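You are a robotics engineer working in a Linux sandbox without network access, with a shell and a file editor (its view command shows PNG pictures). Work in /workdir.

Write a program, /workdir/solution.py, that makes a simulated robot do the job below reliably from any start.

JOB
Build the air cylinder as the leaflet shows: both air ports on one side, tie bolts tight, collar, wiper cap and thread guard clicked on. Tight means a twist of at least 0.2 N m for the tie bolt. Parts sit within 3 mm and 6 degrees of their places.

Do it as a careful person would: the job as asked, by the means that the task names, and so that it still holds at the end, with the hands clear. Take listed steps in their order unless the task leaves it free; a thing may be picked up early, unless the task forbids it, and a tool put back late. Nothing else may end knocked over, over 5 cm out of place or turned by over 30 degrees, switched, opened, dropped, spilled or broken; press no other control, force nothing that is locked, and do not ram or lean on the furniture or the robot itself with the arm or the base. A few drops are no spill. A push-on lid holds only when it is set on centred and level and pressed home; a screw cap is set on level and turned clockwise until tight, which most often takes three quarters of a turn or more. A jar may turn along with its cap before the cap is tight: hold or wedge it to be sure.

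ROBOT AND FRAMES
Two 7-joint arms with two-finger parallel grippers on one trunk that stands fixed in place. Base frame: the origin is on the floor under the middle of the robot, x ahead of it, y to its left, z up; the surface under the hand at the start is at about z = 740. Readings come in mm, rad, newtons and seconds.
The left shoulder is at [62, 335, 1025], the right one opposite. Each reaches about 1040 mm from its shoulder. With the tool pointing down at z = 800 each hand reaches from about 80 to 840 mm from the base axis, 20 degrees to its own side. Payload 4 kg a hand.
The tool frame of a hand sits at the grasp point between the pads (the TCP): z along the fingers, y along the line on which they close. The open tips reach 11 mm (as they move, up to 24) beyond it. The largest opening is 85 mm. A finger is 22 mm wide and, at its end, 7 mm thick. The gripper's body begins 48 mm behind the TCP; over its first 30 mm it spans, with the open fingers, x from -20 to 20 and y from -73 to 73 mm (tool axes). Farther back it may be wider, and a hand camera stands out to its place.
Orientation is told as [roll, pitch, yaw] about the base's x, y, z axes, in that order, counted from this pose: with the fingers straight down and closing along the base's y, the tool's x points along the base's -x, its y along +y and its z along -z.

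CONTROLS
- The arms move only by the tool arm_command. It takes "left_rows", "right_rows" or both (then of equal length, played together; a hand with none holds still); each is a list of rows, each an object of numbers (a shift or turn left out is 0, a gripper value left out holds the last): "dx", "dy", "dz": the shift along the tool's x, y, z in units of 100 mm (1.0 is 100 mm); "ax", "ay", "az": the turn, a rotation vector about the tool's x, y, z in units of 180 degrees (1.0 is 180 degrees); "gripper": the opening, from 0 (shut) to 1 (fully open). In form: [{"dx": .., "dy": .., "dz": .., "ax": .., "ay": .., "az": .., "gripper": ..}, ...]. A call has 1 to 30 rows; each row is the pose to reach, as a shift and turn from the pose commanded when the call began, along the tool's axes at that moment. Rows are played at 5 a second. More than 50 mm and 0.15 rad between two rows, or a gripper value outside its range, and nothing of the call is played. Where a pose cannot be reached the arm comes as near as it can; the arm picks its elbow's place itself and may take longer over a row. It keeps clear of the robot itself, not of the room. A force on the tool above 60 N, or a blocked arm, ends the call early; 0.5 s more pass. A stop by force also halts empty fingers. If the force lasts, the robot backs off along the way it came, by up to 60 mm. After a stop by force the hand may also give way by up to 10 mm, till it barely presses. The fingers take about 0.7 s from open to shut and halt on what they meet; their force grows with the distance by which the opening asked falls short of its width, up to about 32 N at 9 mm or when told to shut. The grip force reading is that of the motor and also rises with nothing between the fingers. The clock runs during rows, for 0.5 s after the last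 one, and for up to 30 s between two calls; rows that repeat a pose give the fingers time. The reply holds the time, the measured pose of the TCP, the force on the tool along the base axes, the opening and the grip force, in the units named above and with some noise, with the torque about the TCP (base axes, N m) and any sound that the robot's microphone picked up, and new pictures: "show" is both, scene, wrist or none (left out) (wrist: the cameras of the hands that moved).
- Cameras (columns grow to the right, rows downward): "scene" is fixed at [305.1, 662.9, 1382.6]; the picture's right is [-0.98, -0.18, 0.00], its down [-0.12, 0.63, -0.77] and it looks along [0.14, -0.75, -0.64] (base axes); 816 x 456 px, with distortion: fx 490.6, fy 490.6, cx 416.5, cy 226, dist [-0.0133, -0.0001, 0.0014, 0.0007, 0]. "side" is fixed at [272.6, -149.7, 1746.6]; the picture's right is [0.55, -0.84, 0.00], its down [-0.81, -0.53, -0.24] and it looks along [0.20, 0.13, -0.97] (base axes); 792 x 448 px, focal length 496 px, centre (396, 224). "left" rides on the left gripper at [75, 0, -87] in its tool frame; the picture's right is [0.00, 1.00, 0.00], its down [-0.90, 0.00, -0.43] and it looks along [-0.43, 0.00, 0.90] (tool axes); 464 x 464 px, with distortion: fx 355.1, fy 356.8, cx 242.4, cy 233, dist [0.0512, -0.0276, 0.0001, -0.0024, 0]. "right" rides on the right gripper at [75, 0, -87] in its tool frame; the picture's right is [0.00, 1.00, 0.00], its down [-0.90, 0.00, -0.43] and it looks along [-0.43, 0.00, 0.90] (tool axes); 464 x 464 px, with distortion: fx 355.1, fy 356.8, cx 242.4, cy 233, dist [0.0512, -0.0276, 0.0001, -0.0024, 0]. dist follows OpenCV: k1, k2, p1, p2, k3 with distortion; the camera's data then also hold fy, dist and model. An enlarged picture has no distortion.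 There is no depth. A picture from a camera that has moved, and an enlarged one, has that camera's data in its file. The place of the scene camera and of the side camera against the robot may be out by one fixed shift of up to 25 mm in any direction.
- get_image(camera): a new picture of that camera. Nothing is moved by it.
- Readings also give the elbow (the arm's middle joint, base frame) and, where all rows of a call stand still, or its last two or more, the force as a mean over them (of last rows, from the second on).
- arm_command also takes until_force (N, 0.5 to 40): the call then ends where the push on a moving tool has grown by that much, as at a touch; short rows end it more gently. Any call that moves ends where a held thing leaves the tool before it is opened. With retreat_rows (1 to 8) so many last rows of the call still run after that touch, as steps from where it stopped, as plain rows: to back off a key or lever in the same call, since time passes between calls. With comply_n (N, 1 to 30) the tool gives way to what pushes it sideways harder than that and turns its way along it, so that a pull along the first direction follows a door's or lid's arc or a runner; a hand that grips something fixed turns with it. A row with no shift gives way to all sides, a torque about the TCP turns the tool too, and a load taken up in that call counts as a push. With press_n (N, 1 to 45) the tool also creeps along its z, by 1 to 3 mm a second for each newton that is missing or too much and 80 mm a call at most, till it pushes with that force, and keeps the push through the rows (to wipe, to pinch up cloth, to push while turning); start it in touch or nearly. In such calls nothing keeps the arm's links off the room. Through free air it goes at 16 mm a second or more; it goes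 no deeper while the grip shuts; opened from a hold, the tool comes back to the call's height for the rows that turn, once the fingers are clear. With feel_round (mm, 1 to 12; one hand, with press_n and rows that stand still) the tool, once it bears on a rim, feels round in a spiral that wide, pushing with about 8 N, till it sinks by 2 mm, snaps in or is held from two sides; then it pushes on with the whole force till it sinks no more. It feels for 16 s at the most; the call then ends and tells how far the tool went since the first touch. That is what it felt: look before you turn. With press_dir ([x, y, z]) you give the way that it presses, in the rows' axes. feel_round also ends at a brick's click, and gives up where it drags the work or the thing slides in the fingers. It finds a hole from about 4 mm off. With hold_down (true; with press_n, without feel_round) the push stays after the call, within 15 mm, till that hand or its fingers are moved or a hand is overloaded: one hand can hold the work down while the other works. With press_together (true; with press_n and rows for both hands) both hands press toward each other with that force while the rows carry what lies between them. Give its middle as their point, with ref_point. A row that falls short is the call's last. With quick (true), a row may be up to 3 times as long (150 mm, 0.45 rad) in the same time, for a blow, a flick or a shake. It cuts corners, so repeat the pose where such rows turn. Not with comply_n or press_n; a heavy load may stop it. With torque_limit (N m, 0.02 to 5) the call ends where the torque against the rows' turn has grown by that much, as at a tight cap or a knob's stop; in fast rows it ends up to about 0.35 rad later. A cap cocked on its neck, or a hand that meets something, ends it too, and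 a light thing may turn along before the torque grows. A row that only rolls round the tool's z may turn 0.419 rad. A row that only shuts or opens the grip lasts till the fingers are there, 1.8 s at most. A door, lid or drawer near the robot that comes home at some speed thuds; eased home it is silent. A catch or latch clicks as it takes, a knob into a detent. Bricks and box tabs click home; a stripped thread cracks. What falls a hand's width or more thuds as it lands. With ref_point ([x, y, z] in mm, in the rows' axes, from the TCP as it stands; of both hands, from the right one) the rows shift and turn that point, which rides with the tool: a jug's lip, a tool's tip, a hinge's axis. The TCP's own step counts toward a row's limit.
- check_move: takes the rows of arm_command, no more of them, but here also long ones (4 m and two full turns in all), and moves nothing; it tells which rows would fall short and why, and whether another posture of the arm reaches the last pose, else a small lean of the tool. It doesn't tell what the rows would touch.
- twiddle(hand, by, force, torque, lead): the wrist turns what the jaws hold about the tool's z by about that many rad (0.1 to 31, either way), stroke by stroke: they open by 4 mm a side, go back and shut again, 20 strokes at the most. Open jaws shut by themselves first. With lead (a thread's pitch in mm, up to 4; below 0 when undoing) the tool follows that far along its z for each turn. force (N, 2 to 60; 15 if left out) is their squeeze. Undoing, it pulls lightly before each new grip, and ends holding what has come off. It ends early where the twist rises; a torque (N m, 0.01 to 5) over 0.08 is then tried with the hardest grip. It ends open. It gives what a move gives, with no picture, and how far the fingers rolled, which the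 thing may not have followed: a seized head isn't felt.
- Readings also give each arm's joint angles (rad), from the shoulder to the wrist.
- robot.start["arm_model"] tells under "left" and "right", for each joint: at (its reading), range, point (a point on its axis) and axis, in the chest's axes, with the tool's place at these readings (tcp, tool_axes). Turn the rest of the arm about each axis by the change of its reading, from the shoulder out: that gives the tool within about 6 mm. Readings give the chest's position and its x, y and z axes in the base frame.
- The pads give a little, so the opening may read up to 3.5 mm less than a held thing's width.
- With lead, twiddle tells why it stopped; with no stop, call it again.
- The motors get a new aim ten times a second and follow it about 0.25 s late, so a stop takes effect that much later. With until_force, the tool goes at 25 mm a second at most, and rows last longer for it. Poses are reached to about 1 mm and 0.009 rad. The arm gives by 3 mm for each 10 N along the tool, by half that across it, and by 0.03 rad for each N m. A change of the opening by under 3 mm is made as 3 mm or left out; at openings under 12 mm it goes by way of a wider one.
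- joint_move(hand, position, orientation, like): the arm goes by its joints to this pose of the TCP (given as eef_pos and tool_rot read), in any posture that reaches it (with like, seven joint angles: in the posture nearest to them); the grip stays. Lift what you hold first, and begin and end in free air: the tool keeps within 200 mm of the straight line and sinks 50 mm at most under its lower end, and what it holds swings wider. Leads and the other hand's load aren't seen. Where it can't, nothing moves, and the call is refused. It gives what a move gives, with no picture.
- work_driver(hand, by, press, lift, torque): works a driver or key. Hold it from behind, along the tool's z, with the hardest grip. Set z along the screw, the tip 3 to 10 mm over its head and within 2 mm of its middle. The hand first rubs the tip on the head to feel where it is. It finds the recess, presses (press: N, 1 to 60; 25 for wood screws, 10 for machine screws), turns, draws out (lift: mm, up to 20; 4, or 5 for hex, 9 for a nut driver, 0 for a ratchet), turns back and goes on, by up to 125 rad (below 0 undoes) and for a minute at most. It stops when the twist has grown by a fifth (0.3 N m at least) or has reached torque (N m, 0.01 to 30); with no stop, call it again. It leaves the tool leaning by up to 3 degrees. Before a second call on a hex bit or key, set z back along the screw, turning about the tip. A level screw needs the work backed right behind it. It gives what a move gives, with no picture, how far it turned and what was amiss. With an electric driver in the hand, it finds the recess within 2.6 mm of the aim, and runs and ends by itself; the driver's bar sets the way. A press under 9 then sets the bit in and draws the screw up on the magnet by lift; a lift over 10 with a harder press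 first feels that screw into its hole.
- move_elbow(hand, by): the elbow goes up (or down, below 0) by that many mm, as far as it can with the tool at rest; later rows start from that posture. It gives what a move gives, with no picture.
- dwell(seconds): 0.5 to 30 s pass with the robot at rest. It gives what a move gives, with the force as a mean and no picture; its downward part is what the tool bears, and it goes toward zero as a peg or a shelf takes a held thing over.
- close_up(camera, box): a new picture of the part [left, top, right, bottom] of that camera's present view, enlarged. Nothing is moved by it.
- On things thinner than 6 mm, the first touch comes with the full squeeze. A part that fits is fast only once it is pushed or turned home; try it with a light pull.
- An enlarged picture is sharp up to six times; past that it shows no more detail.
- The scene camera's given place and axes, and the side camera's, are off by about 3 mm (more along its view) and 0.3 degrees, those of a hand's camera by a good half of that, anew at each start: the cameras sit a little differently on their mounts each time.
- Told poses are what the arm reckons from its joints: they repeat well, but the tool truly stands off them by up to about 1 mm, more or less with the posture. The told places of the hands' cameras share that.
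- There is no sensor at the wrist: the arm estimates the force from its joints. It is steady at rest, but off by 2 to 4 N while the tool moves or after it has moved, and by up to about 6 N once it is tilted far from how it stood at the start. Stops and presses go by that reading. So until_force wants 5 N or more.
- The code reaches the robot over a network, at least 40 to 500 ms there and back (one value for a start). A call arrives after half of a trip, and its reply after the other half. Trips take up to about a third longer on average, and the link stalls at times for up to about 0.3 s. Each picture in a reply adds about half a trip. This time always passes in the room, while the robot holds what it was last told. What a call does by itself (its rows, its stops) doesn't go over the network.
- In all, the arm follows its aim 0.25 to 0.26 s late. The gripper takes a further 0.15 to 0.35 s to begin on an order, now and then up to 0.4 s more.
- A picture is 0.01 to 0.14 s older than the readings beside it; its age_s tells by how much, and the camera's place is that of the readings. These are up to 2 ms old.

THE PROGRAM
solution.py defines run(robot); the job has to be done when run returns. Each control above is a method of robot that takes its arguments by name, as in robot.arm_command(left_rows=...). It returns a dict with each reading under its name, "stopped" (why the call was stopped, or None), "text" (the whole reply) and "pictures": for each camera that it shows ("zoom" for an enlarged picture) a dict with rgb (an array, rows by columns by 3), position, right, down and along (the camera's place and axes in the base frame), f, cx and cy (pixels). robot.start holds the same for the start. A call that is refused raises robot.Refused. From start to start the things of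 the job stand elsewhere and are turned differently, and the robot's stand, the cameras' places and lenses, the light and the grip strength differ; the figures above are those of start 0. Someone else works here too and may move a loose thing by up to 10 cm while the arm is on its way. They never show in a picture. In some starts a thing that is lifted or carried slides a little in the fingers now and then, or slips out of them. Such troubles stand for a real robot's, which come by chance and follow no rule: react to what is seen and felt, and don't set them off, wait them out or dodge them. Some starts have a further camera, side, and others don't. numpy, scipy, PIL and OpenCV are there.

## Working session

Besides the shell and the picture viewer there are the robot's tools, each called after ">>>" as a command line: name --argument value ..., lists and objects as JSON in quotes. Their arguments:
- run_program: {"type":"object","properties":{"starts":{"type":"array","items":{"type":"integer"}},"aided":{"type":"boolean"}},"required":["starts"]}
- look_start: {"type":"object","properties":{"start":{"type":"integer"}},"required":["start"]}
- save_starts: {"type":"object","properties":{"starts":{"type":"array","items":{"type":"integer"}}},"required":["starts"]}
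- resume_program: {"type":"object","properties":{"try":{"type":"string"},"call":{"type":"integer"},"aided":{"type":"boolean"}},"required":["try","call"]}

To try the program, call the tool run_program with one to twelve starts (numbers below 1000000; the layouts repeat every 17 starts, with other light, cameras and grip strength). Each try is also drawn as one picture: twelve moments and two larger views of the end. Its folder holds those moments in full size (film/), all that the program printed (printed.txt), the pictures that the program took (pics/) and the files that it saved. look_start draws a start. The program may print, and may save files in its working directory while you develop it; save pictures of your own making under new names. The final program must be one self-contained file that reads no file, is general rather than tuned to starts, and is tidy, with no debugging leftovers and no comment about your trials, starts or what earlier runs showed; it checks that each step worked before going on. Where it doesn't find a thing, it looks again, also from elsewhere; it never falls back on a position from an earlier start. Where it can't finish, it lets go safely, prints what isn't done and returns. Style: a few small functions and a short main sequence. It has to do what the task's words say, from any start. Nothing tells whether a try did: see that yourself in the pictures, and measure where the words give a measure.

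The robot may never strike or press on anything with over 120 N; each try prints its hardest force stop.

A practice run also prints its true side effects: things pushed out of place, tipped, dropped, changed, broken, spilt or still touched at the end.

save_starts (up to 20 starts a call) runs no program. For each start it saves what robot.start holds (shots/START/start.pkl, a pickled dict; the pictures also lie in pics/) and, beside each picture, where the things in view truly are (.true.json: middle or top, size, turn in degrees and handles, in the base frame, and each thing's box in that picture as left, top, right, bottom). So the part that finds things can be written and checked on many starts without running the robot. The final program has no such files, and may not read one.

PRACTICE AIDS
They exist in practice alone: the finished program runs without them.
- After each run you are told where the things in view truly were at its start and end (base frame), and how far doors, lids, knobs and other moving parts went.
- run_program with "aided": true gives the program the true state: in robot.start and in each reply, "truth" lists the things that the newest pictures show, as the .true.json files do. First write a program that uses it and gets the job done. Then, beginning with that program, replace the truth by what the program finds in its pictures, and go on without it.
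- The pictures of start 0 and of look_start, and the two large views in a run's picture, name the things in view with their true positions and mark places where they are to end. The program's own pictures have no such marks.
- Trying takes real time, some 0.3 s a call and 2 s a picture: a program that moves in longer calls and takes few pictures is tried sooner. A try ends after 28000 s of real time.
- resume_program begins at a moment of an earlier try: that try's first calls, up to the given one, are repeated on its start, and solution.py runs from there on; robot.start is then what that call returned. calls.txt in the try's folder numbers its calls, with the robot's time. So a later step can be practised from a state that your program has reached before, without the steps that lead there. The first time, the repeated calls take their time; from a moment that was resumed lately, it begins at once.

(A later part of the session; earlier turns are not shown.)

View /workdir/m1.png

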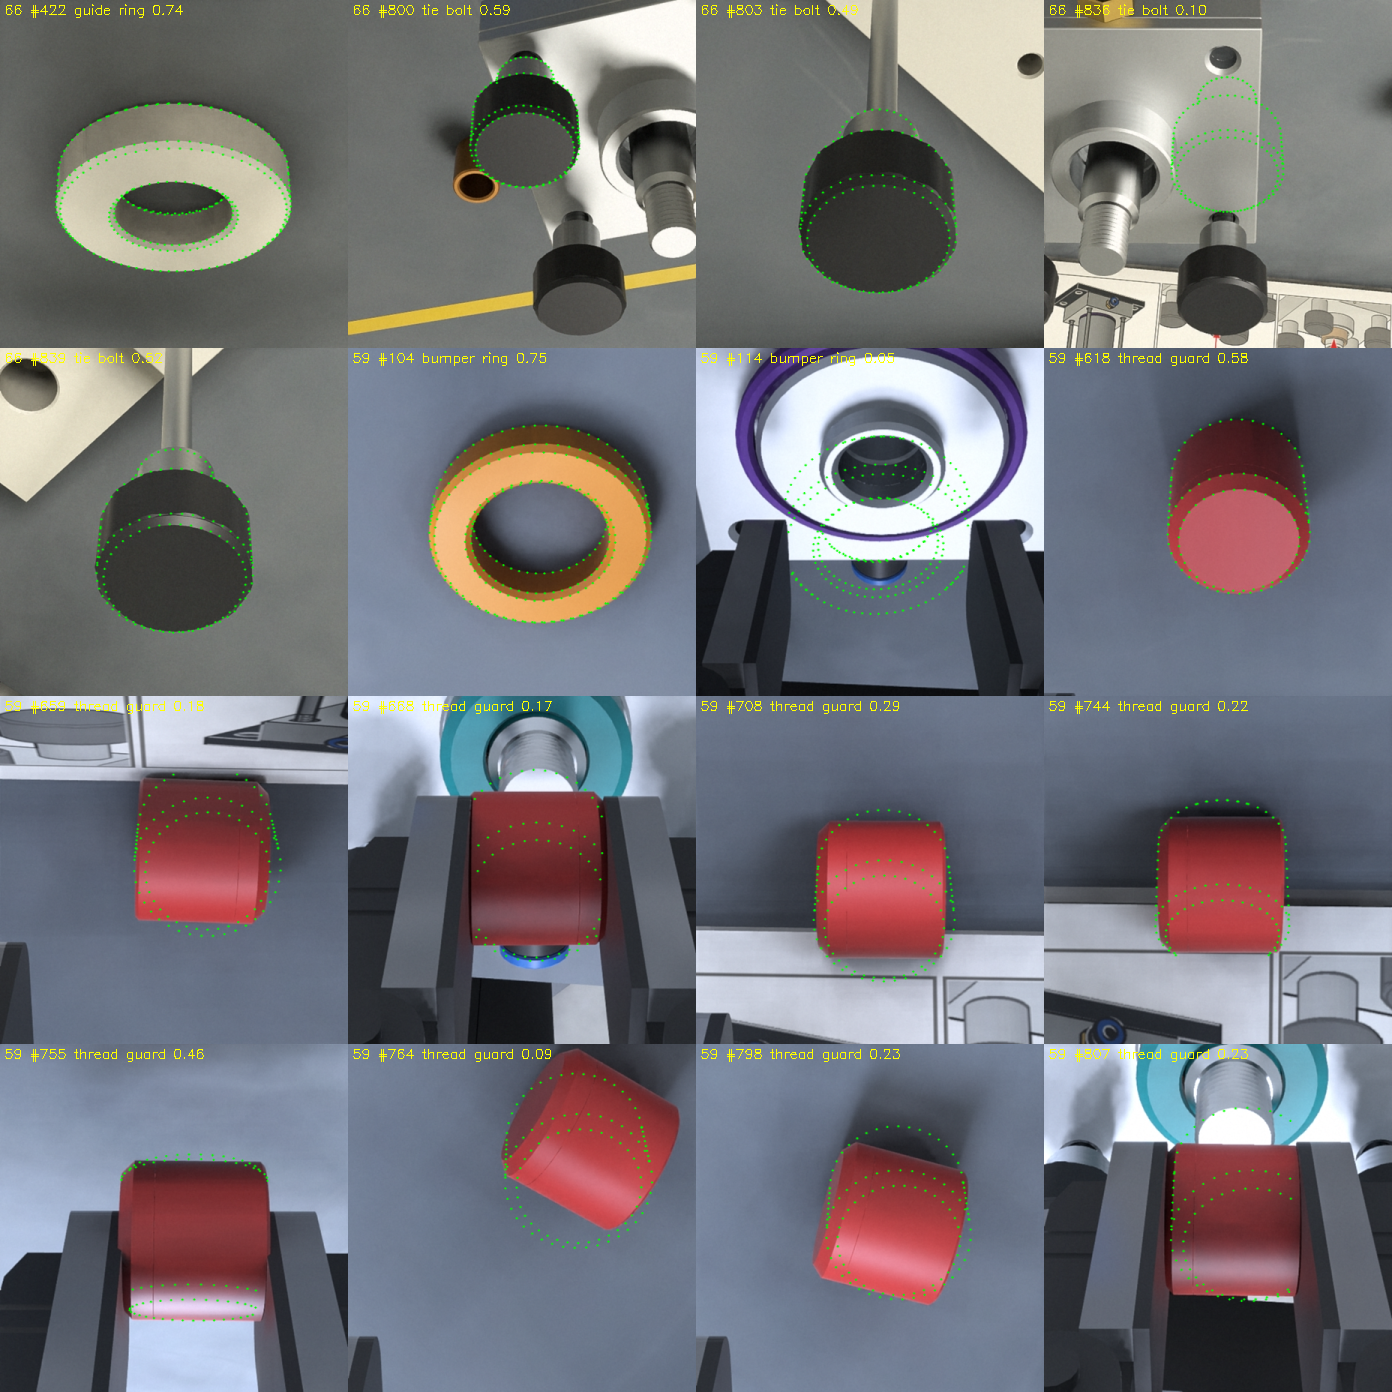

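```bash
cd /workdir; wc -l src/*.py; cat src/a_geometry.py src/b_view.py
```

```text
  207 src/a_geometry.py
  155 src/b_view.py
  157 src/c_find.py
  173 src/d_bench.py
  187 src/e_arm.py
  196 src/f_plan.py
  234 src/g_moves.py
  209 src/h_job.py
 1518 total
"""Assembles the air cylinder of the leaflet with two arms and their hand cameras.

Parts are found and measured by fitting their known outlines to the pictures. Grasps and paths
are chosen against a height map of the bench. Lengths are in mm, angles in rad; a pose is a
point and a rotation matrix, and the point of a part is the middle of its underside.
"""
from dataclasses import dataclass, replace
from functools import lru_cache
from itertools import product

import cv2
import numpy as np
from scipy.optimize import least_squares
from scipy.spatial.transform import Rotation

TABLE = 740.0
LEVEL = np.eye(3)
UP = np.array([0.0, 0.0, 1.0])
DOWN = np.diag([-1.0, 1.0, -1.0])


class Trouble(Exception):
    """A step did not work out."""


# ---------------------------------------------------------------- geometry

def turn(vector):
    return Rotation.from_rotvec(vector).as_matrix()


def rz(angle):
    c, s = np.cos(angle), np.sin(angle)
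    return np.array([[c, -s, 0], [s, c, 0], [0, 0, 1]])


def ry(angle):
    c, s = np.cos(angle), np.sin(angle)
    return np.array([[c, 0, s], [0, 1, 0], [-s, 0, c]])


def tool(yaw, lean=0.0):
    """Fingers down, leaning about their closing line so that the camera comes lower."""
    return rz(yaw) @ ry(-lean) @ DOWN


def unit(v):
    return v / (np.linalg.norm(v, axis=-1, keepdims=True) + 1e-9)


def gap(a, b):
    """Distance as seen from above."""
    return np.linalg.norm((np.asarray(a) - b)[..., :2], axis=-1)


def heading(Q):
    return np.arctan2(Q[1, 0], Q[0, 0])


def tilt(Q):
    return np.arccos(np.clip(Q[2, 2], -1, 1))


def along(axis):
    """A frame with this z axis and a level y axis."""
    return rz(np.arctan2(axis[1], axis[0])) @ ry(np.arccos(np.clip(unit(axis)[2], -1, 1)))


def circle(r, z=0.0, n=16):
    a = np.linspace(0, 2 * np.pi, n, endpoint=False)
    return np.c_[r * np.cos(a), r * np.sin(a), np.full(n, z)]


def drum(r, low, high):
    return np.vstack([circle(r, low), circle(r, high)])


def box(xs, ys, zs, step=np.inf):
    """Corners of a box, or points about `step` apart on its faces."""
    axes = [np.linspace(a, b, max(2, int(np.ceil(abs(b - a) / step)) + 1)) for a, b in (xs, ys, zs)]
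    P = np.array(list(product(*axes)))
    return P[((P == P.min(0)) | (P == P.max(0))).any(1)]


# ---------------------------------------------------------------- the parts

class Shape:
    """A turned profile (radius, height), on a square plate with four bolt holes if `plate` is its top."""

    def __init__(self, profile, face, colour, hulls=None, plate=None, light=(-0.5, 9)):
        self.profile, self.plate = np.array(profile, float), plate
        self.radius, self.height = self.profile.max(0)
        self.face, self.colour, self.light = face, colour, light
        self.hulls = hulls or [drum(self.radius, 0, self.height)]
        self.extent = max(gap(h, 0).max() for h in self.hulls)
        section = np.zeros((int(self.height * 10) + 3, int(self.radius * 10) + 3), np.uint8)
        cv2.fillPoly(section, [np.round(self.profile * 10).astype(np.int32)], 1)
        self.section = cv2.erode(section, np.ones((3, 3)))

    def edges(self, eye):
        """Points and tangents of the edges that are seen from `eye`, in the part's own frame."""
        curves = []

        def hoop(r, z, middle=(0, 0, 0)):
            P = circle(r, z, int(16 + 2.5 * r))
            curves.append((P + middle, unit(np.cross(UP, P))))

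        def line(a, b):
            steps = np.linspace(0, 1, int(np.linalg.norm(b - a) / 2) + 3)[1:-1, None]
            curves.append((a + steps * (b - a), 0 * steps + unit(b - a)))

        for (r, z), (r2, z2) in zip(self.profile, np.roll(self.profile, -1, 0)):
            if r > 0 and (self.plate is None or z >= self.plate):
                hoop(r, z)
            if r == r2 and z2 > z + 2 and gap(eye, 0) > r > 0:
                for side in (-1, 1):
                    Q = rz(np.arctan2(eye[1], eye[0]) + side * np.arccos(r / gap(eye, 0)))
                    line(Q @ [r, 0, z], Q @ [r, 0, z2])
        for k in range(4 if self.plate else 0):
            Q = rz(k * np.pi / 2)
            line(Q @ [39.8, -39.8, self.plate], Q @ [39.8, 39.8, self.plate])
            hoop(4.7, self.plate, Q @ HOLE)
            hoop(3.2, self.plate - 1.5, Q @ HOLE)
        P, T = map(np.vstack, zip(*curves))
        steps = np.geomspace(0.4, max(self.height, 2 * self.radius), 50)[:, None]
        X = P[:, None] + unit(eye - P)[:, None] * steps
        i, j = np.round(X[..., 2] * 10).astype(int), np.round(gap(X, 0) * 10).astype(int)
        inside = (i >= 0) & (i < self.section.shape[0]) & (j < self.section.shape[1])
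        seen = ~(self.section[i * inside, j * inside] * inside).any(1)
        return P[seen], T[seen]


def ring(outer, bore, height, colour, bevel=1.0, bore_bevel=1.0, **looks):
    a, b, c, d = bore / 2, outer / 2, bore_bevel, bevel
    profile = [(a + c, 0), (b - d, 0), (b, d), (b, height - d), (b - d, height), (a + c, height), (a, height - c), (a, c)]
    return Shape(profile, (a, b, height - 0.5), colour, **looks)


HOLE = np.array([30.0, 30.0, 0.0])
METAL = (0.02, -0.03)
KNOB = Shape([(0, 133), (7.2, 133), (7.2, 147), (12.65, 147), (12.65, 159.1), (11.45, 160.2), (0, 160.2)], (0, 11.4, 160), METAL,
             hulls=[drum(12.7, 133, 160.2)], light=(-9, 0.3))
THREAD = Shape([(0, 0), (2.9, 0.2), (2.95, 16), (3, 133), (0, 133)], (0, 3, 16), METAL)  # its two ends, without the flanks
# face: inner radius, outer radius and height of what shows from above; colour: log red/green, log blue/green;
# light: the range of its log brightness against the bench.
SHAPES = {
    'base': Shape([(0, 34), (24.6, 34), (24.6, 38.8), (23.4, 40), (12, 40), (12, 44), (11, 45), (9.7, 45), (8.5, 43.8),
                   (8.5, 21), (0, 21)], (26, 38, 34), METAL, plate=34,
                  hulls=[box((-40, 40), (-60, 60), (0, 10), 12), box((-40, 40), (-40, 40), (0, 34)), drum(25, 34, 40),
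                         drum(12, 40, 45), box((40, 56), (-8, 8), (12, 30))]),
    'barrel seal': ring(57, 50, 4, (0.29, 0.42), 0.9, 1.1),
    'bumper ring': ring(40, 25, 8, (0.32, -0.65)),
    'piston rod': Shape([(0, 0), (7, 0), (8, 1), (8, 24), (24, 24), (24, 28.5), (23.5, 29), (12, 29), (12, 64), (10.5, 65.5),
                         (8, 65.5), (8, 159.5), (5.8, 161), (5.8, 175), (4.8, 176), (0, 176)], (13, 24, 28), METAL,
                        hulls=[drum(24, 24, 29), drum(12, 0, 65), drum(8, 65, 160), drum(6, 160, 176)]),
    'piston seal': Shape([(13.5, 0), (24, 0), (24.4, 0.8), (23, 4.5), (24.4, 8.2), (24, 9), (16.8, 7), (15, 9), (13.5, 9),
                          (12.5, 8), (12.5, 1)], (12.5, 24.4, 8.5), (-0.44, 0.37)),
    'guide ring': ring(48.8, 25, 10, METAL, 0.9),
    'magnet ring': ring(47, 25, 8, (0.29, -0.16), light=(-0.7, 0.35)),
    'piston disc': ring(48.3, 16.8, 8, METAL, 1.1),
    'collar': ring(28, 16.8, 11, (0.17, -0.56), 0.8),
    'barrel': ring(57, 50, 96, METAL, 0.2, 1.4),
    'stepped seal': Shape([(20.5, 0), (23, 0), (24.5, 1.5), (24.5, 6), (28.5, 6), (28.5, 8.5), (28, 9), (21.5, 9), (20.5, 8)],
                          (20.5, 28.5, 8.5), (-0.57, -0.37)),
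    'head': Shape([(16.9, 26), (16.9, 37.7), (16.6, 38), (12.8, 38), (12, 37.2), (12, 18), (8.5, 18), (8.5, 0), (16.9, 0)],
                  (19, 38, 26), METAL, plate=26,
                  hulls=[box((-40, 40), (-40, 40), (0, 26), 12), drum(17, 26, 38), box((40, 56), (-8, 8), (6, 24))]),
    'tie bolt': Shape([(0, 0), (2.5, 0), (3, 0.5), (3, 16), (3, 133), *KNOB.profile[1:]], KNOB.face, METAL,
                      hulls=[drum(3, 0, 133), *KNOB.hulls], light=(-9, -0.1)),
    'guide bush': ring(23.2, 16.8, 26, (0.26, -0.4), 0.8, 0.8),
    'wiper cap': Shape([(15.5, 0), (16.2, 0.7), (16.2, 11), (14.2, 13), (8.4, 13), (8.4, 10), (13, 10), (13, 0)],
                       (8.4, 16, 12), (-0.65, -0.02)),
    'thread guard': Shape([(0, 15), (6, 15), (6, 0.8), (6.8, 0), (8.6, 0), (9.5, 0.9), (9.5, 16.2), (8, 17.7), (0, 17.7)],
                          (0, 9.4, 16.5), (0.9, 0.0)),
}


@dataclass(eq=False)
class Part:
    """A part and its pose; the x axis of the base and of the head points to the air port."""
    name: str
    at: np.ndarray
    Q: np.ndarray

    @property
    def shape(self):
        return SHAPES[self.name]

    @property
    def gauge(self):
        """The shape by which it is measured; of a standing bolt little shows but the knob."""
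        return KNOB if self.name == 'tie bolt' and tilt(self.Q) < 0.2 else self.shape

    def point(self, local):
        return self.at + np.asarray(local, float) @ self.Q.T

    def solids(self):
        return [self.point(hull) for hull in self.shape.hulls]

    def raised(self, height):
        return Part(self.name, self.at + height * UP, self.Q)

    def showpiece(self):
        """Points round that portion of the part by which it is measured."""
        if self.shape.plate:
            return self.point(box((-40, 40), (-40, 40), (self.shape.plate, self.shape.height)))
        return self.point(np.vstack(self.gauge.hulls))


# ---------------------------------------------------------------- pictures

def edge_field(image, blur):
    """Edge strength (0 to 1) with the direction of the edge's normal as a doubled complex angle."""
    soft = cv2.GaussianBlur(image, (0, 0), blur)
    g = cv2.Sobel(soft, -1, 1, 0) + 1j * cv2.Sobel(soft, -1, 0, 1)
    return (g * g).sum(2) / (np.linalg.norm(g, axis=2) + 20) ** 2


class View:
    """A picture with its camera.

    `hidden` marks the pixels that nearer things cover; `layers` are the pictures whose edges count.
    """

    def __init__(self, picture, correction=np.zeros(6), grey=None):
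        self.told = picture
        axes = np.array([picture['right'], picture['down'], picture['along']]).T
        self.eye = picture['position'] + axes @ correction[:3]
        self.axes = axes @ turn(correction[3:] / 100)
        self.focal = np.array([picture['f'], picture.get('fy', picture['f'])])
        self.centre = np.array([picture['cx'], picture['cy']])
        self.dist = np.array(picture.get('dist', np.zeros(5)), float)
        self.rgb = picture['rgb'].astype(np.float32)
        self.soft = cv2.GaussianBlur(self.rgb, (0, 0), 0.8)
        self.hidden = np.zeros(self.rgb.shape[:2], np.uint8)
        self.grey = np.log(np.median(self.rgb[:len(self.rgb) * 2 // 3:4, ::4], (0, 1)) + 10) if grey is None else grey
        self.layers, self.fields, self.plans = [self.rgb], {}, {}

    def field(self, blur):
        if blur not in self.fields:
            self.fields[blur] = np.mean([edge_field(layer, blur) for layer in self.layers], 0)
        return self.fields[blur]

    def depth(self, P):
        return (P - self.eye) @ self.axes[:, 2]

    def project(self, P):
        d = (P - self.eye) @ self.axes
        x, y = np.moveaxis(np.clip(d[..., :2] / np.maximum(d[..., 2:], 1), -1.5, 1.5), -1, 0)
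        k1, k2, p1, p2 = self.dist[:4]
        r2 = x * x + y * y
        s = 1 + k1 * r2 + k2 * r2 * r2 + 2 * p1 * y + 2 * p2 * x
        return np.stack([x * s + p2 * r2, y * s + p1 * r2], -1) * self.focal + self.centre

    def ray(self, uv):
        xy = cv2.undistortPoints(((np.reshape(uv, (-1, 1, 2)) - self.centre) / self.focal), np.eye(3), self.dist)[:, 0]
        return unit(np.c_[xy, np.ones(len(xy))] @ self.axes.T)

    def hide(self, solids):
        for solid in solids:
            solid = solid[self.depth(solid) > 10]
            if len(solid) > 2:
                cv2.fillConvexPoly(self.hidden, cv2.convexHull(self.project(solid).astype(np.int32)), 1)
        return self

    def hide_hand(self, solids):
        """Hides the pads, and what is black where the rest of the hand may be."""
        light = np.log(self.soft + 10).max(2) - self.grey.max()
        self.hide(solids[4:]).hidden &= cv2.dilate((light < -0.55).astype(np.uint8), np.ones((9, 9)))
        return self.hide(solids[:4])

    def sample(self, image, uv, blank=0):
        """The image's nearest pixels; `blank` outside the picture and where it is hidden."""
        u, v = np.moveaxis(np.rint(uv).astype(int), -1, 0)
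        height, width = self.hidden.shape
        cu, cv = u.clip(2, width - 3), v.clip(2, height - 3)
        return np.where((cu == u) & (cv == v) & (self.hidden[cv, cu] == 0), image[cv, cu], blank)

    def shows(self, P):
        return self.sample(self.hidden, self.project(P), 1) == 0

    def colours(self, P):
        """Log red/green, log blue/green and log brightness at the visible points, against the picture's median."""
        u, v = np.rint(self.project(P[self.shows(P)])).astype(int).T
        c = np.log(self.rgb[v, u] + 10) - self.grey
        return np.c_[c[:, 0] - c[:, 1], c[:, 2] - c[:, 1], c.max(1)] if len(c) else np.zeros((1, 3))

    def plan(self, height, area, pixel):
        """The edge field of a level plane over `area` (x range, y range), as seen from straight above."""
        if height not in self.plans:
            x, y = np.meshgrid(np.arange(*area[0], pixel), np.arange(*area[1], pixel))
            uv = self.project(np.dstack([x, y, np.full(x.shape, height)])).astype(np.float32)
            self.plans = {height: (x, y, uv, edge_field(cv2.remap(self.rgb, uv[..., 0], uv[..., 1], cv2.INTER_LINEAR), 0.8))}
        return self.plans[height]

    def outline(self, shape, at, Q):
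        """The visible edge points of a shape, with their pixels and their normals in the picture."""
        P, T = shape.edges(np.linalg.solve(Q, self.eye - at))
        P, T = at + P @ Q.T, T @ Q.T
        P, T = P[self.shows(P)], T[self.shows(P)]
        uv = self.project(P)
        return P, uv, unit(self.project(P + 0.1 * T) - uv)[:, ::-1] * [-1, 1]

    def search(self, shape, at, Q, reach, pivot=np.inf):
        """The best level shift of an outline within `reach`, and its score. A pivot height stays put."""
        P, uv, normal = self.outline(shape, at, Q)
        if len(P) < 20:
            return at, 0.0
        scale = self.focal[0] / self.depth(P).mean()
        step = max(0.3, 0.7 / scale, reach / 25)
        ticks = np.arange(-reach, reach + step / 2, step)
        shifts = np.stack(np.meshgrid(ticks, ticks), -1).reshape(-1, 2)
        share = 1 - (P - at) @ Q[:, 2:] / pivot
        moves = np.stack([self.project(P + share * way) - uv for way in LEVEL[:2]])
        edges = self.sample(self.field(round(max(0.7, 0.8 * step * scale), 1)), uv + np.tensordot(shifts, moves, 1))
        scores = (edges * (normal @ [1, -1j]) ** 2).real.mean(1)
        return at + [*shifts[scores.argmax()], 0], scores.max()

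    def pull(self, uv, normal, spread):
        """How far along their normals the nearest edges lie from these pixels, and how clear they are."""
        d = np.arange(-np.ceil(3 * spread) - 1, np.ceil(3 * spread) + 1.1, 0.5)
        X = (uv[:, None] + normal[:, None] * d[:, None]).astype(np.float32)
        strips = cv2.remap(self.soft, X[..., 0], X[..., 1], cv2.INTER_LINEAR, borderMode=cv2.BORDER_REPLICATE)
        slope = np.linalg.norm(np.gradient(strips, d, axis=1), axis=2)
        bell = np.exp(-0.5 * (d / spread) ** 2)
        weight = slope * slope / (slope + 6) * bell + 1e-9
        return weight @ d / weight.sum(1), weight.sum(1) / (weight.sum(1) + 2 * bell.sum())

    def fit(self, shape, at, Q, reach, play, deep=0, frame=LEVEL):
        """The pose near a guess, also up to `deep` along the line of sight, and its score."""
        sight, fits = unit(at + Q[:, 2] * shape.face[2] - self.eye), []
        for d in np.arange(-deep, deep + 1, 1.5):
            pose = self.search(shape, at + sight * d, Q, reach)[0], Q
            for spreads in ((6, 5, 4, 3, 3, 2), (2, 2, 1.5, 1.5, 1, 1, 1)):
                pose = refine([self], shape, *pose, play, spreads, frame)
            fits.append((*pose, self.search(shape, *pose, 0)[1]))
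        return max(fits, key=lambda t: t[2] - 0.015 * gap(t[0], at))

    def in_sight(self, part):
        """The share of a part's edges that the picture can show."""
        return self.shows(part.point(part.gauge.edges((self.eye - part.at) @ part.Q)[0])).mean()


def refine(views, shape, at, Q, play, spreads, frame=LEVEL):
    """Settles an outline on the edges of the views. `play` is the expected error along the frame's axes and about them."""
    outlines = [(view, *view.outline(shape, at, Q)) for view in views]
    outlines = [(view, P, normal) for view, P, _, normal in outlines if len(P) >= 20]
    if not outlines:
        return at, Q
    x, stiffness, middle = np.zeros(6), (np.array(play) + 1e-6) ** -2.0, outlines[0][1].mean(0)
    for spread in spreads:
        A, b = np.diag(stiffness), -x * stiffness
        for view, P, normal in outlines:
            arms = (P - middle) @ turn(frame @ x[3:]).T
            P = middle + frame @ x[:3] + arms
            uv = view.project(P)
            offset, weight = view.pull(uv, normal, spread)
            ways = [*frame.T, *(np.cross(axis, arms) for axis in frame.T)]
            J = np.array([((view.project(P + way / 1000) - uv) * normal).sum(1) * 1000 for way in ways])
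            A, b = A + J * weight / 4 @ J.T, b + J * weight / 4 @ offset * 1.5
        x += np.linalg.solve(A, b)
    return middle + frame @ x[:3] + turn(frame @ x[3:]) @ (at - middle), turn(frame @ x[3:]) @ Q
```

```bash
cd /workdir; cat src/c_find.py src/d_bench.py
```

```text
# ---------------------------------------------------------------- finding parts

def colour_match(view, part):
    """The share of the part's upper face that has the right colour and is evenly bright."""
    inner, outer, height = part.gauge.face
    radii = inner + min(2, (outer - inner) / 2), (inner + outer) / 2
    seen, wanted = view.colours(part.point(np.vstack([circle(r, height, 24) for r in radii]))), np.array(part.shape.colour)
    hue = 1 / (1 + (gap(seen, [*wanted, 0]) / (0.12 + 0.35 * np.linalg.norm(wanted))) ** 4)
    light = np.median(seen[:, 2])
    plausible = part.gauge.light[0] < light < part.gauge.light[1]
    return plausible * np.mean(hue / (1 + ((seen[:, 2] - light) / 0.55) ** 4))


def judge(view, part, reach):
    """How well the view shows the part within `reach` of this place (0 to 1), and the part moved there."""
    at, score = view.search(part.gauge, part.at, part.Q, reach)
    part = Part(part.name, at, part.Q)
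    return score * colour_match(view, part) * np.sqrt(view.in_sight(part)), part


def best_sight(views, part, reach):
    return max((judge(view, part, reach) for view in views), key=lambda t: t[0])


def face_port(view, part):
    """Turns a base or a head by quarter turns so that its x axis points to the brass and blue air port."""
    def evidence(Q):
        nut, collet = (view.colours(part.at + box((x, x + 3), (-4, 4), (z, z + 3), 2) @ Q.T) @ [1, -1, 0]
                       for x, z in ((43, part.shape.plate - 10), (51, part.shape.plate - 10)))
        return np.percentile(nut, 80) - np.percentile(collet, 20)
    part.Q = max((part.Q @ rz(k * np.pi / 2) for k in range(4)), key=evidence)
    return evidence(part.Q)


def dark_bore(view, part):
    """Near 1 for the through bore of the head, near 0 for the shallow socket of the base."""
    darkest = np.percentile(view.colours(part.point(np.vstack([circle(r, 25) for r in (2, 5, 8)])))[:, 2], 10)
    return 1 / (1 + np.exp((darkest + 0.75) / 0.1))


@lru_cache(None)
def stencils(name, pixel):
    """The outline of a part's upper face as kernels for an edge field, one for each heading worth trying."""
    shape = SHAPES[name]
    if shape.plate:
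        P, T = shape.edges(1000 * UP)
        P, T = P[gap(P, 0) > 30], T[gap(P, 0) > 30]
    else:
        P = np.vstack([circle(r, 0, 90) for r in shape.face[:2] if r > 0])
        T = unit(np.cross(UP, P))
    half, kernels = int(gap(P, 0).max() / pixel) + 2, []
    for yaw in np.radians(np.arange(0, 90, 5) if shape.plate else [0]):
        kernel = np.zeros((2 * half + 1,) * 2, complex)
        i, j, _ = (np.rint(P @ rz(yaw).T / pixel).astype(int).clip(-half, half) + half).T
        np.add.at(kernel, (j, i), -(T @ rz(yaw).T @ [1, 1j, 0]) ** 2 / len(P))
        kernels.append((yaw, kernel))
    return kernels


def upright_candidates(view, name, floor, area, most=4, pixel=1.25):
    """Places in `area` (x range, y range) where the part may stand at height `floor`, with their scores."""
    shape = SHAPES[name]
    area = tuple((max(low, middle - 320), min(high, middle + 320)) for (low, high), middle in zip(area, view.eye))
    if any(high - low < 60 for low, high in area):
        return []
    x, y, uv, field = view.plan(4 * round((floor + shape.face[2]) / 4), area, pixel)
    field = field * (view.sample(view.hidden, uv, 1) == 0)
    yaws, kernels = zip(*stencils(name, pixel))
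    maps = np.array([cv2.filter2D(field.real, -1, k.real) + cv2.filter2D(field.imag, -1, k.imag) for k in kernels])
    best, found = maps.max(0), []
    for _ in range(5 * most):
        j, i = np.unravel_index(best.argmax(), best.shape)
        if best[j, i] < 0.05 or len(found) == most:
            break
        cv2.circle(best, (i, j), int(0.6 * shape.face[1] / pixel), -1, -1)
        part = Part(name, np.array([x[j, i], y[j, i], floor]), rz(yaws[maps[:, j, i].argmax()]))
        if colour_match(view, part) > 0.2:
            score, part = judge(view, part, 2)
            if shape.plate:
                score *= np.clip(face_port(view, part), 0.5, 1)
            if shape.plate and floor == TABLE:
                score *= 1 - 0.6 * abs(dark_bore(view, part) - (name == 'head'))
            found.append((score, part))
    return found


def walls(shape):
    """The straight stretches of a profile, as radius, lower end and upper end."""
    return [(r, z, z2) for (r, z), (r2, z2) in zip(shape.profile, shape.profile[1:]) if r == r2 and z2 > z + 2]


def long_evidence(view, shape, at, axis):
    """For many places and axes of a long part: how well the edges show its flanks and its rims."""
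    flanks = np.array([(side * r, z) for r, a, b in walls(shape) for z in np.arange(a + 2, b, 5) for side in (-1, 1)])
    rims = np.array([(side * r, z) for r, a, b in walls(shape) for z in (a, b) for side in (-1, 1)])
    across = unit(np.cross(axis, at - view.eye))
    course = (unit(view.project(at + shape.height * axis) - view.project(at)) @ [1, -1j]) ** 2
    edges = [view.sample(view.field(1.0), view.project(at[:, None] + P[:, :1] * way[:, None] + P[:, 1:] * axis[:, None])).sum(1)
             for P, way in ((flanks, across), (rims, np.cross(axis, across)))]
    return ((edges[1] - edges[0]) * course).real


def fallen_guesses(view, shape):
    """For each straight edge in the picture: the places and axes in which a long part on the table fits it best."""
    shaft, low, high = max(walls(shape), key=lambda wall: wall[2] - wall[1])
    segments, guesses = cv2.createLineSegmentDetector().detect(view.rgb.mean(2).astype(np.uint8))[0], []
    for ends in [] if segments is None else segments.reshape(-1, 2, 2).astype(float):
        first, last = view.ray(ends)
        sight, across = unit(first + last), unit(np.cross(first, last))
        length = np.linalg.norm(last - first) * (view.eye[2] - TABLE) / max(-sight[2], 0.1)
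        if not 0.3 * (high - low) < length < 1.6 * shape.height or view.sample(view.hidden, ends.mean(0), 1):
            continue
        angle = np.radians(np.arange(0, 360, 3))[:, None]
        axes = np.cos(angle) * sight + np.sin(angle) * unit(last - first)
        axes = axes[(axes[:, 2] > -0.4) & (abs(axes @ sight) < 0.9)]
        lift = (np.outer(gap(axes, 0), shape.profile[:, 0]) - np.outer(axes[:, 2], shape.profile[:, 1])).max(1)
        k, station, offset = np.array(list(product(range(len(axes)), np.arange(low, high, 3), np.linspace(-shaft, shaft, 5)))).T
        axis, lift = axes[k.astype(int)], lift[k.astype(int)]
        at = view.eye + offset[:, None] * across - station[:, None] * axis
        at += sight * ((TABLE + lift - at[:, 2]) / sight[2])[:, None]
        scores = long_evidence(view, shape, at, axis)
        best = np.argsort(-scores)[:500]
        guesses.append((scores.max(), at[best], axis[best]))
    return sorted(guesses, key=lambda t: -t[0])[:8]


def fallen_candidates(views, name):
    """Poses in which a long part may lie or lean on the table, with their scores over all views that show them."""
    shape, guesses, found = SHAPES[name], [], []
    for _, at, axis in [guess for view in views for guess in fallen_guesses(view, shape)]:
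        scores = sum(long_evidence(view, shape, at, axis) for view in views)
        guesses.append((scores.max(), at[scores.argmax()], along(axis[scores.argmax()])))
    for _, at, Q in sorted(guesses, key=lambda t: -t[0])[:12]:
        part = Part(name, *refine(views, shape, at, Q, (3, 3, 2, 0.05, 0.05, 0.05), (3, 2, 2, 1.5, 1.5, 1, 1)))
        shares = np.array([view.in_sight(part) for view in views])
        found.append((sum(judge(view, part, 2)[0] for view in views) / (np.sqrt(shares).sum() + 0.3), part))
    return found


def locate(views, corners, around, reach):
    """The level pose of a fixture, near `around`, in which its outline through `corners` fits the views best."""
    sides = [np.linspace(a, b, int(np.linalg.norm(b - a) / 14) + 3) for a, b in zip(corners, np.roll(corners, -1, 0))]
    P, T = np.vstack([side[1:-1] for side in sides]), np.vstack([unit(side[2:] - side[1:-1]) for side in sides])
    at, yaw = np.array(around, float), 0.0
    for reach, step, sweep, blur in ((reach, 6, 0.2, 3.0), (12, 1.5, 0.04, 1.0)):
        ticks = np.arange(-reach, reach + 1, step)
        places, yaws = at + list(product(ticks, ticks, [0])), yaw + np.linspace(-sweep, sweep, 9)
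        scores = np.zeros((len(yaws), len(places)))
        for (k, angle), view in product(enumerate(yaws), views):
            X = P @ rz(angle).T
            tangent = unit(view.project(at + X + T @ rz(angle).T) - view.project(at + X)) @ [1, -1j]
            scores[k] -= (view.sample(view.field(blur), view.project(places[:, None] + X)) * tangent ** 2).real.mean(1)
        k, i = np.unravel_index(scores.argmax(), scores.shape)
        at, yaw = places[i], yaws[k]
    return at, rz(yaw), scores.max()


# ---------------------------------------------------------------- the bench

MARGINS = (-2, 0, 2, 4, 8, 14, 24)
CROWDING = np.array([np.inf, 16, 8, 4, 2, 0.8, 0.3, 0])  # cost by the number of margins that are kept
RACK_TOP = np.array([(-25, -43, 42), (25, -43, 42), (25, -267, 42), (-25, -267, 42)], float)
LEAFLET_FACE = np.array([(0, -210, 1), (0, 210, 1), (145, 210, 251), (145, -210, 251)], float)
RAILS = 13.7  # the barrel seal is laid out on two rails of this height
# Distinct colours come first, so that the grey parts are looked for among fewer things.
PLAIN_FIRST = ('barrel seal', 'stepped seal', 'piston seal', 'piston seal', 'bumper ring', 'wiper cap', 'thread guard',
               'collar', 'magnet ring', 'guide bush', 'head', 'base', 'piston disc', 'guide ring', 'barrel', 'piston rod',
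               *['tie bolt'] * 4)
LONG = ('piston rod', 'barrel', 'tie bolt', 'guide bush')


class Relief:
    """Height maps of what stands on the bench, widened by each of the margins."""
    CORNER, CELL = np.array([0, -750]), 2.0

    def __init__(self, solids):
        top = np.full((750, 600), TABLE, np.float32)
        for solid in sorted(solids, key=lambda s: s[:, 2].max()):
            cells = np.rint((solid[:, :2] - self.CORNER) / self.CELL).astype(np.int32)
            cv2.fillConvexPoly(top, cv2.convexHull(cells), float(solid[:, 2].max()))
        self.maps = [(cv2.erode if m < 0 else cv2.dilate)(top, cv2.getStructuringElement(cv2.MORPH_ELLIPSE, (abs(m) + 1,) * 2))
                     for m in MARGINS]

    def cells(self, P):
        i, j = np.moveaxis(np.rint((P[..., :2] - self.CORNER) / self.CELL).astype(int), -1, 0)
        return j.clip(0, 749) * 600 + i.clip(0, 599)

    def room(self, P):
        """The level distance from each point to the nearest thing."""
        return self.CELL * cv2.distanceTransform((self.maps[1] <= TABLE).astype(np.uint8), cv2.DIST_L2, 5).take(self.cells(P))

    def rises(self, P, slack=np.inf):
        """For each margin: how far each set of points has to go up to keep it. `slack` caps the margin below."""
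        cells = self.cells(P)
        return np.array([(top.take(cells) + np.minimum(m, slack) - P[..., 2]).max(-1) for m, top in zip(MARGINS, self.maps)])

    def crowding(self, P, slack=np.inf):
        return CROWDING[(self.rises(P, slack) <= 0.01).sum(0)]


class Bench:
    """What stands where: the furniture, the loose parts, and the cylinder as far as it is built."""

    def __init__(self):
        self.rack = self.leaflet = None
        self.loose, self.built = [], []

    @property
    def base(self):
        return self.built[0]

    def add(self, part):
        (self.built if part.name == 'base' else self.loose).append(part)

    def remove(self, part):
        self.loose, self.built = ([p for p in parts if p is not part] for parts in (self.loose, self.built))

    def on_rack(self, P):
        return self.rack[0] + np.asarray(P, float) @ self.rack[1].T

    def racked(self, views):
        """The bolts that stand in the rack."""
        slots = [Part('tie bolt', self.on_rack((0, -71 - 56 * k, 5.5)), self.rack[1]) for k in range(4)]
        return [bolt for score, bolt in (best_sight(views, slot, 5) for slot in slots) if score > 0.25]

    def fixtures(self):
        at, Q = self.leaflet
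        slabs = [at + box((x - 2, 280 - 0.8 * x), (-212, 212), (0, 1.75 * (x + 10))) @ Q.T for x in range(0, 150, 10)]
        return slabs + [self.on_rack(box((-26, 26), ys, (0, top))) for ys, top in (((-267, -43), 42), ((-345, -267), 26))]

    def surroundings(self):
        """The stand of the barrel seal, the two walls, and the work place beyond the tape."""
        return [self.on_rack(box(*spans)) for spans in (
            ((-26, 26), (-43, 38), (0, RAILS - 1)), ((-900, 500), (-800, -457), (0, 900)), ((335, 600), (-800, 900), (0, 900)),
            ((-320, 335), (460, 900), (0, 80)), ((80, 335), (460, 900), (0, 300)))]

    def solids(self, without=()):
        return self.fixtures() + [s for part in self.loose + self.built if part not in without for s in part.solids()]

    def relief(self, without=()):
        return Relief(self.solids(without) + self.surroundings() if self.rack else [])

    def beside(self, point):
        """The solids other than those that stand round this point."""
        return self.solids([part for part in self.loose + self.built if gap(part.at, point) < 10])

    def flush_with(self, goal):
        """The built parts that the fingers come down on by design when they set a part on the cylinder."""
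        on_cylinder = self.built and gap(goal.at, self.base.at) < 45
        return [part for part in self.built if on_cylinder and part.name not in ('piston rod', 'tie bolt')]

    def in_front_of(self, part, height):
        """What may cover a view from above onto the part at this height."""
        return [np.maximum(s, [-np.inf, -np.inf, height]) for s in self.solids([part]) if s[:, 2].max() > height + 1]

    def area(self):
        corners = self.on_rack([(-345, -470, 0), (335, 450, 0)])
        return tuple(zip(*corners[:, :2]))

    def free_places(self):
        return self.on_rack(list(product(range(-280, 200, 12), range(-390, 340, 12), [0])))

    def shift_cylinder(self, anchor, at, Q):
        """Takes the built parts along to where one of them has been seen."""
        spin, old = rz(heading(Q @ anchor.Q.T)), anchor.at.copy()
        for part in self.built:
            part.at, part.Q = np.append(at[:2], old[2]) + spin @ (part.at - old), spin @ part.Q

    def anchor(self):
        """The square part that is on top of the cylinder, by which it is located."""
        return [part for part in self.built if part.shape.plate][-1]

    def find_fixtures(self, views):
        at, Q, score = locate(views, RACK_TOP, (650, -90, TABLE), 240)
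        if score < 0.8:
            raise Trouble('the bolt rack is not in sight')
        self.rack = at, Q
        self.leaflet = locate(views, LEAFLET_FACE, self.on_rack((100, 165, 0)), 90)[:2]

    def find(self, views, name):
        found = [c for view in views * (name != 'tie bolt') for c in upright_candidates(view, name, TABLE, self.area())
                 if gap(c[1].at, self.rack[0]) > 35]
        if name == 'barrel seal':
            found += [c for view in views for c in upright_candidates(view, name, TABLE + RAILS, self.area())
                      if gap(c[1].at, self.rack[0]) < 25]
        if name in LONG and max((score for score, _ in found), default=0) < 0.45:
            found += [(score + 0.15, part) for score, part in fallen_candidates(views, name)]
        score, part = max(found, key=lambda t: t[0], default=(0, None))
        return part if score > 0.4 else None

    def follow_cylinder(self, views):
        """Looks for the cylinder if it does not stand where it stood."""
        anchor = self.anchor()
        if best_sight(views, anchor, 4)[0] < 0.3:
            found = [c for view in views for c in upright_candidates(view, anchor.name, anchor.at[2], self.area())]
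            score, seen = max((c for c in found if gap(c[1].at, anchor.at) < 130), key=lambda t: t[0], default=(0, None))
            if score > 0.3:
                self.shift_cylinder(anchor, seen.at, seen.Q)

    def update(self, views, afresh):
        """Confirms the known parts, and looks for the others. Returns the names of those that are not found."""
        def hide(solids):
            for view in views:
                view.hide(solids)

        if self.rack is None:
            self.find_fixtures(views)
        hide(self.fixtures()[:-2])
        if self.built:
            self.follow_cylinder(views)
        known, doubtful, self.loose = self.loose, [], self.racked(views)
        for part in [part for part in known if part.gauge is not KNOB and not afresh]:
            score, moved = best_sight(views, part, 4)
            (self.loose if score > 0.4 else doubtful).append(moved if score > 0.4 else part)
        wanted, missing = list(PLAIN_FIRST), []
        for part in self.loose + self.built:
            hide(part.solids())
            wanted.remove(part.name)
        for name in wanted:
            if name != 'barrel seal':
                hide(self.fixtures()[-2:] + self.surroundings()[:1])
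            part = self.find(views, name) or next((p for p in doubtful if p.name == name and p not in self.loose), None)
            if part is None:
                missing.append(name)
            else:
                self.add(part)
                hide(part.solids())
        return missing
```

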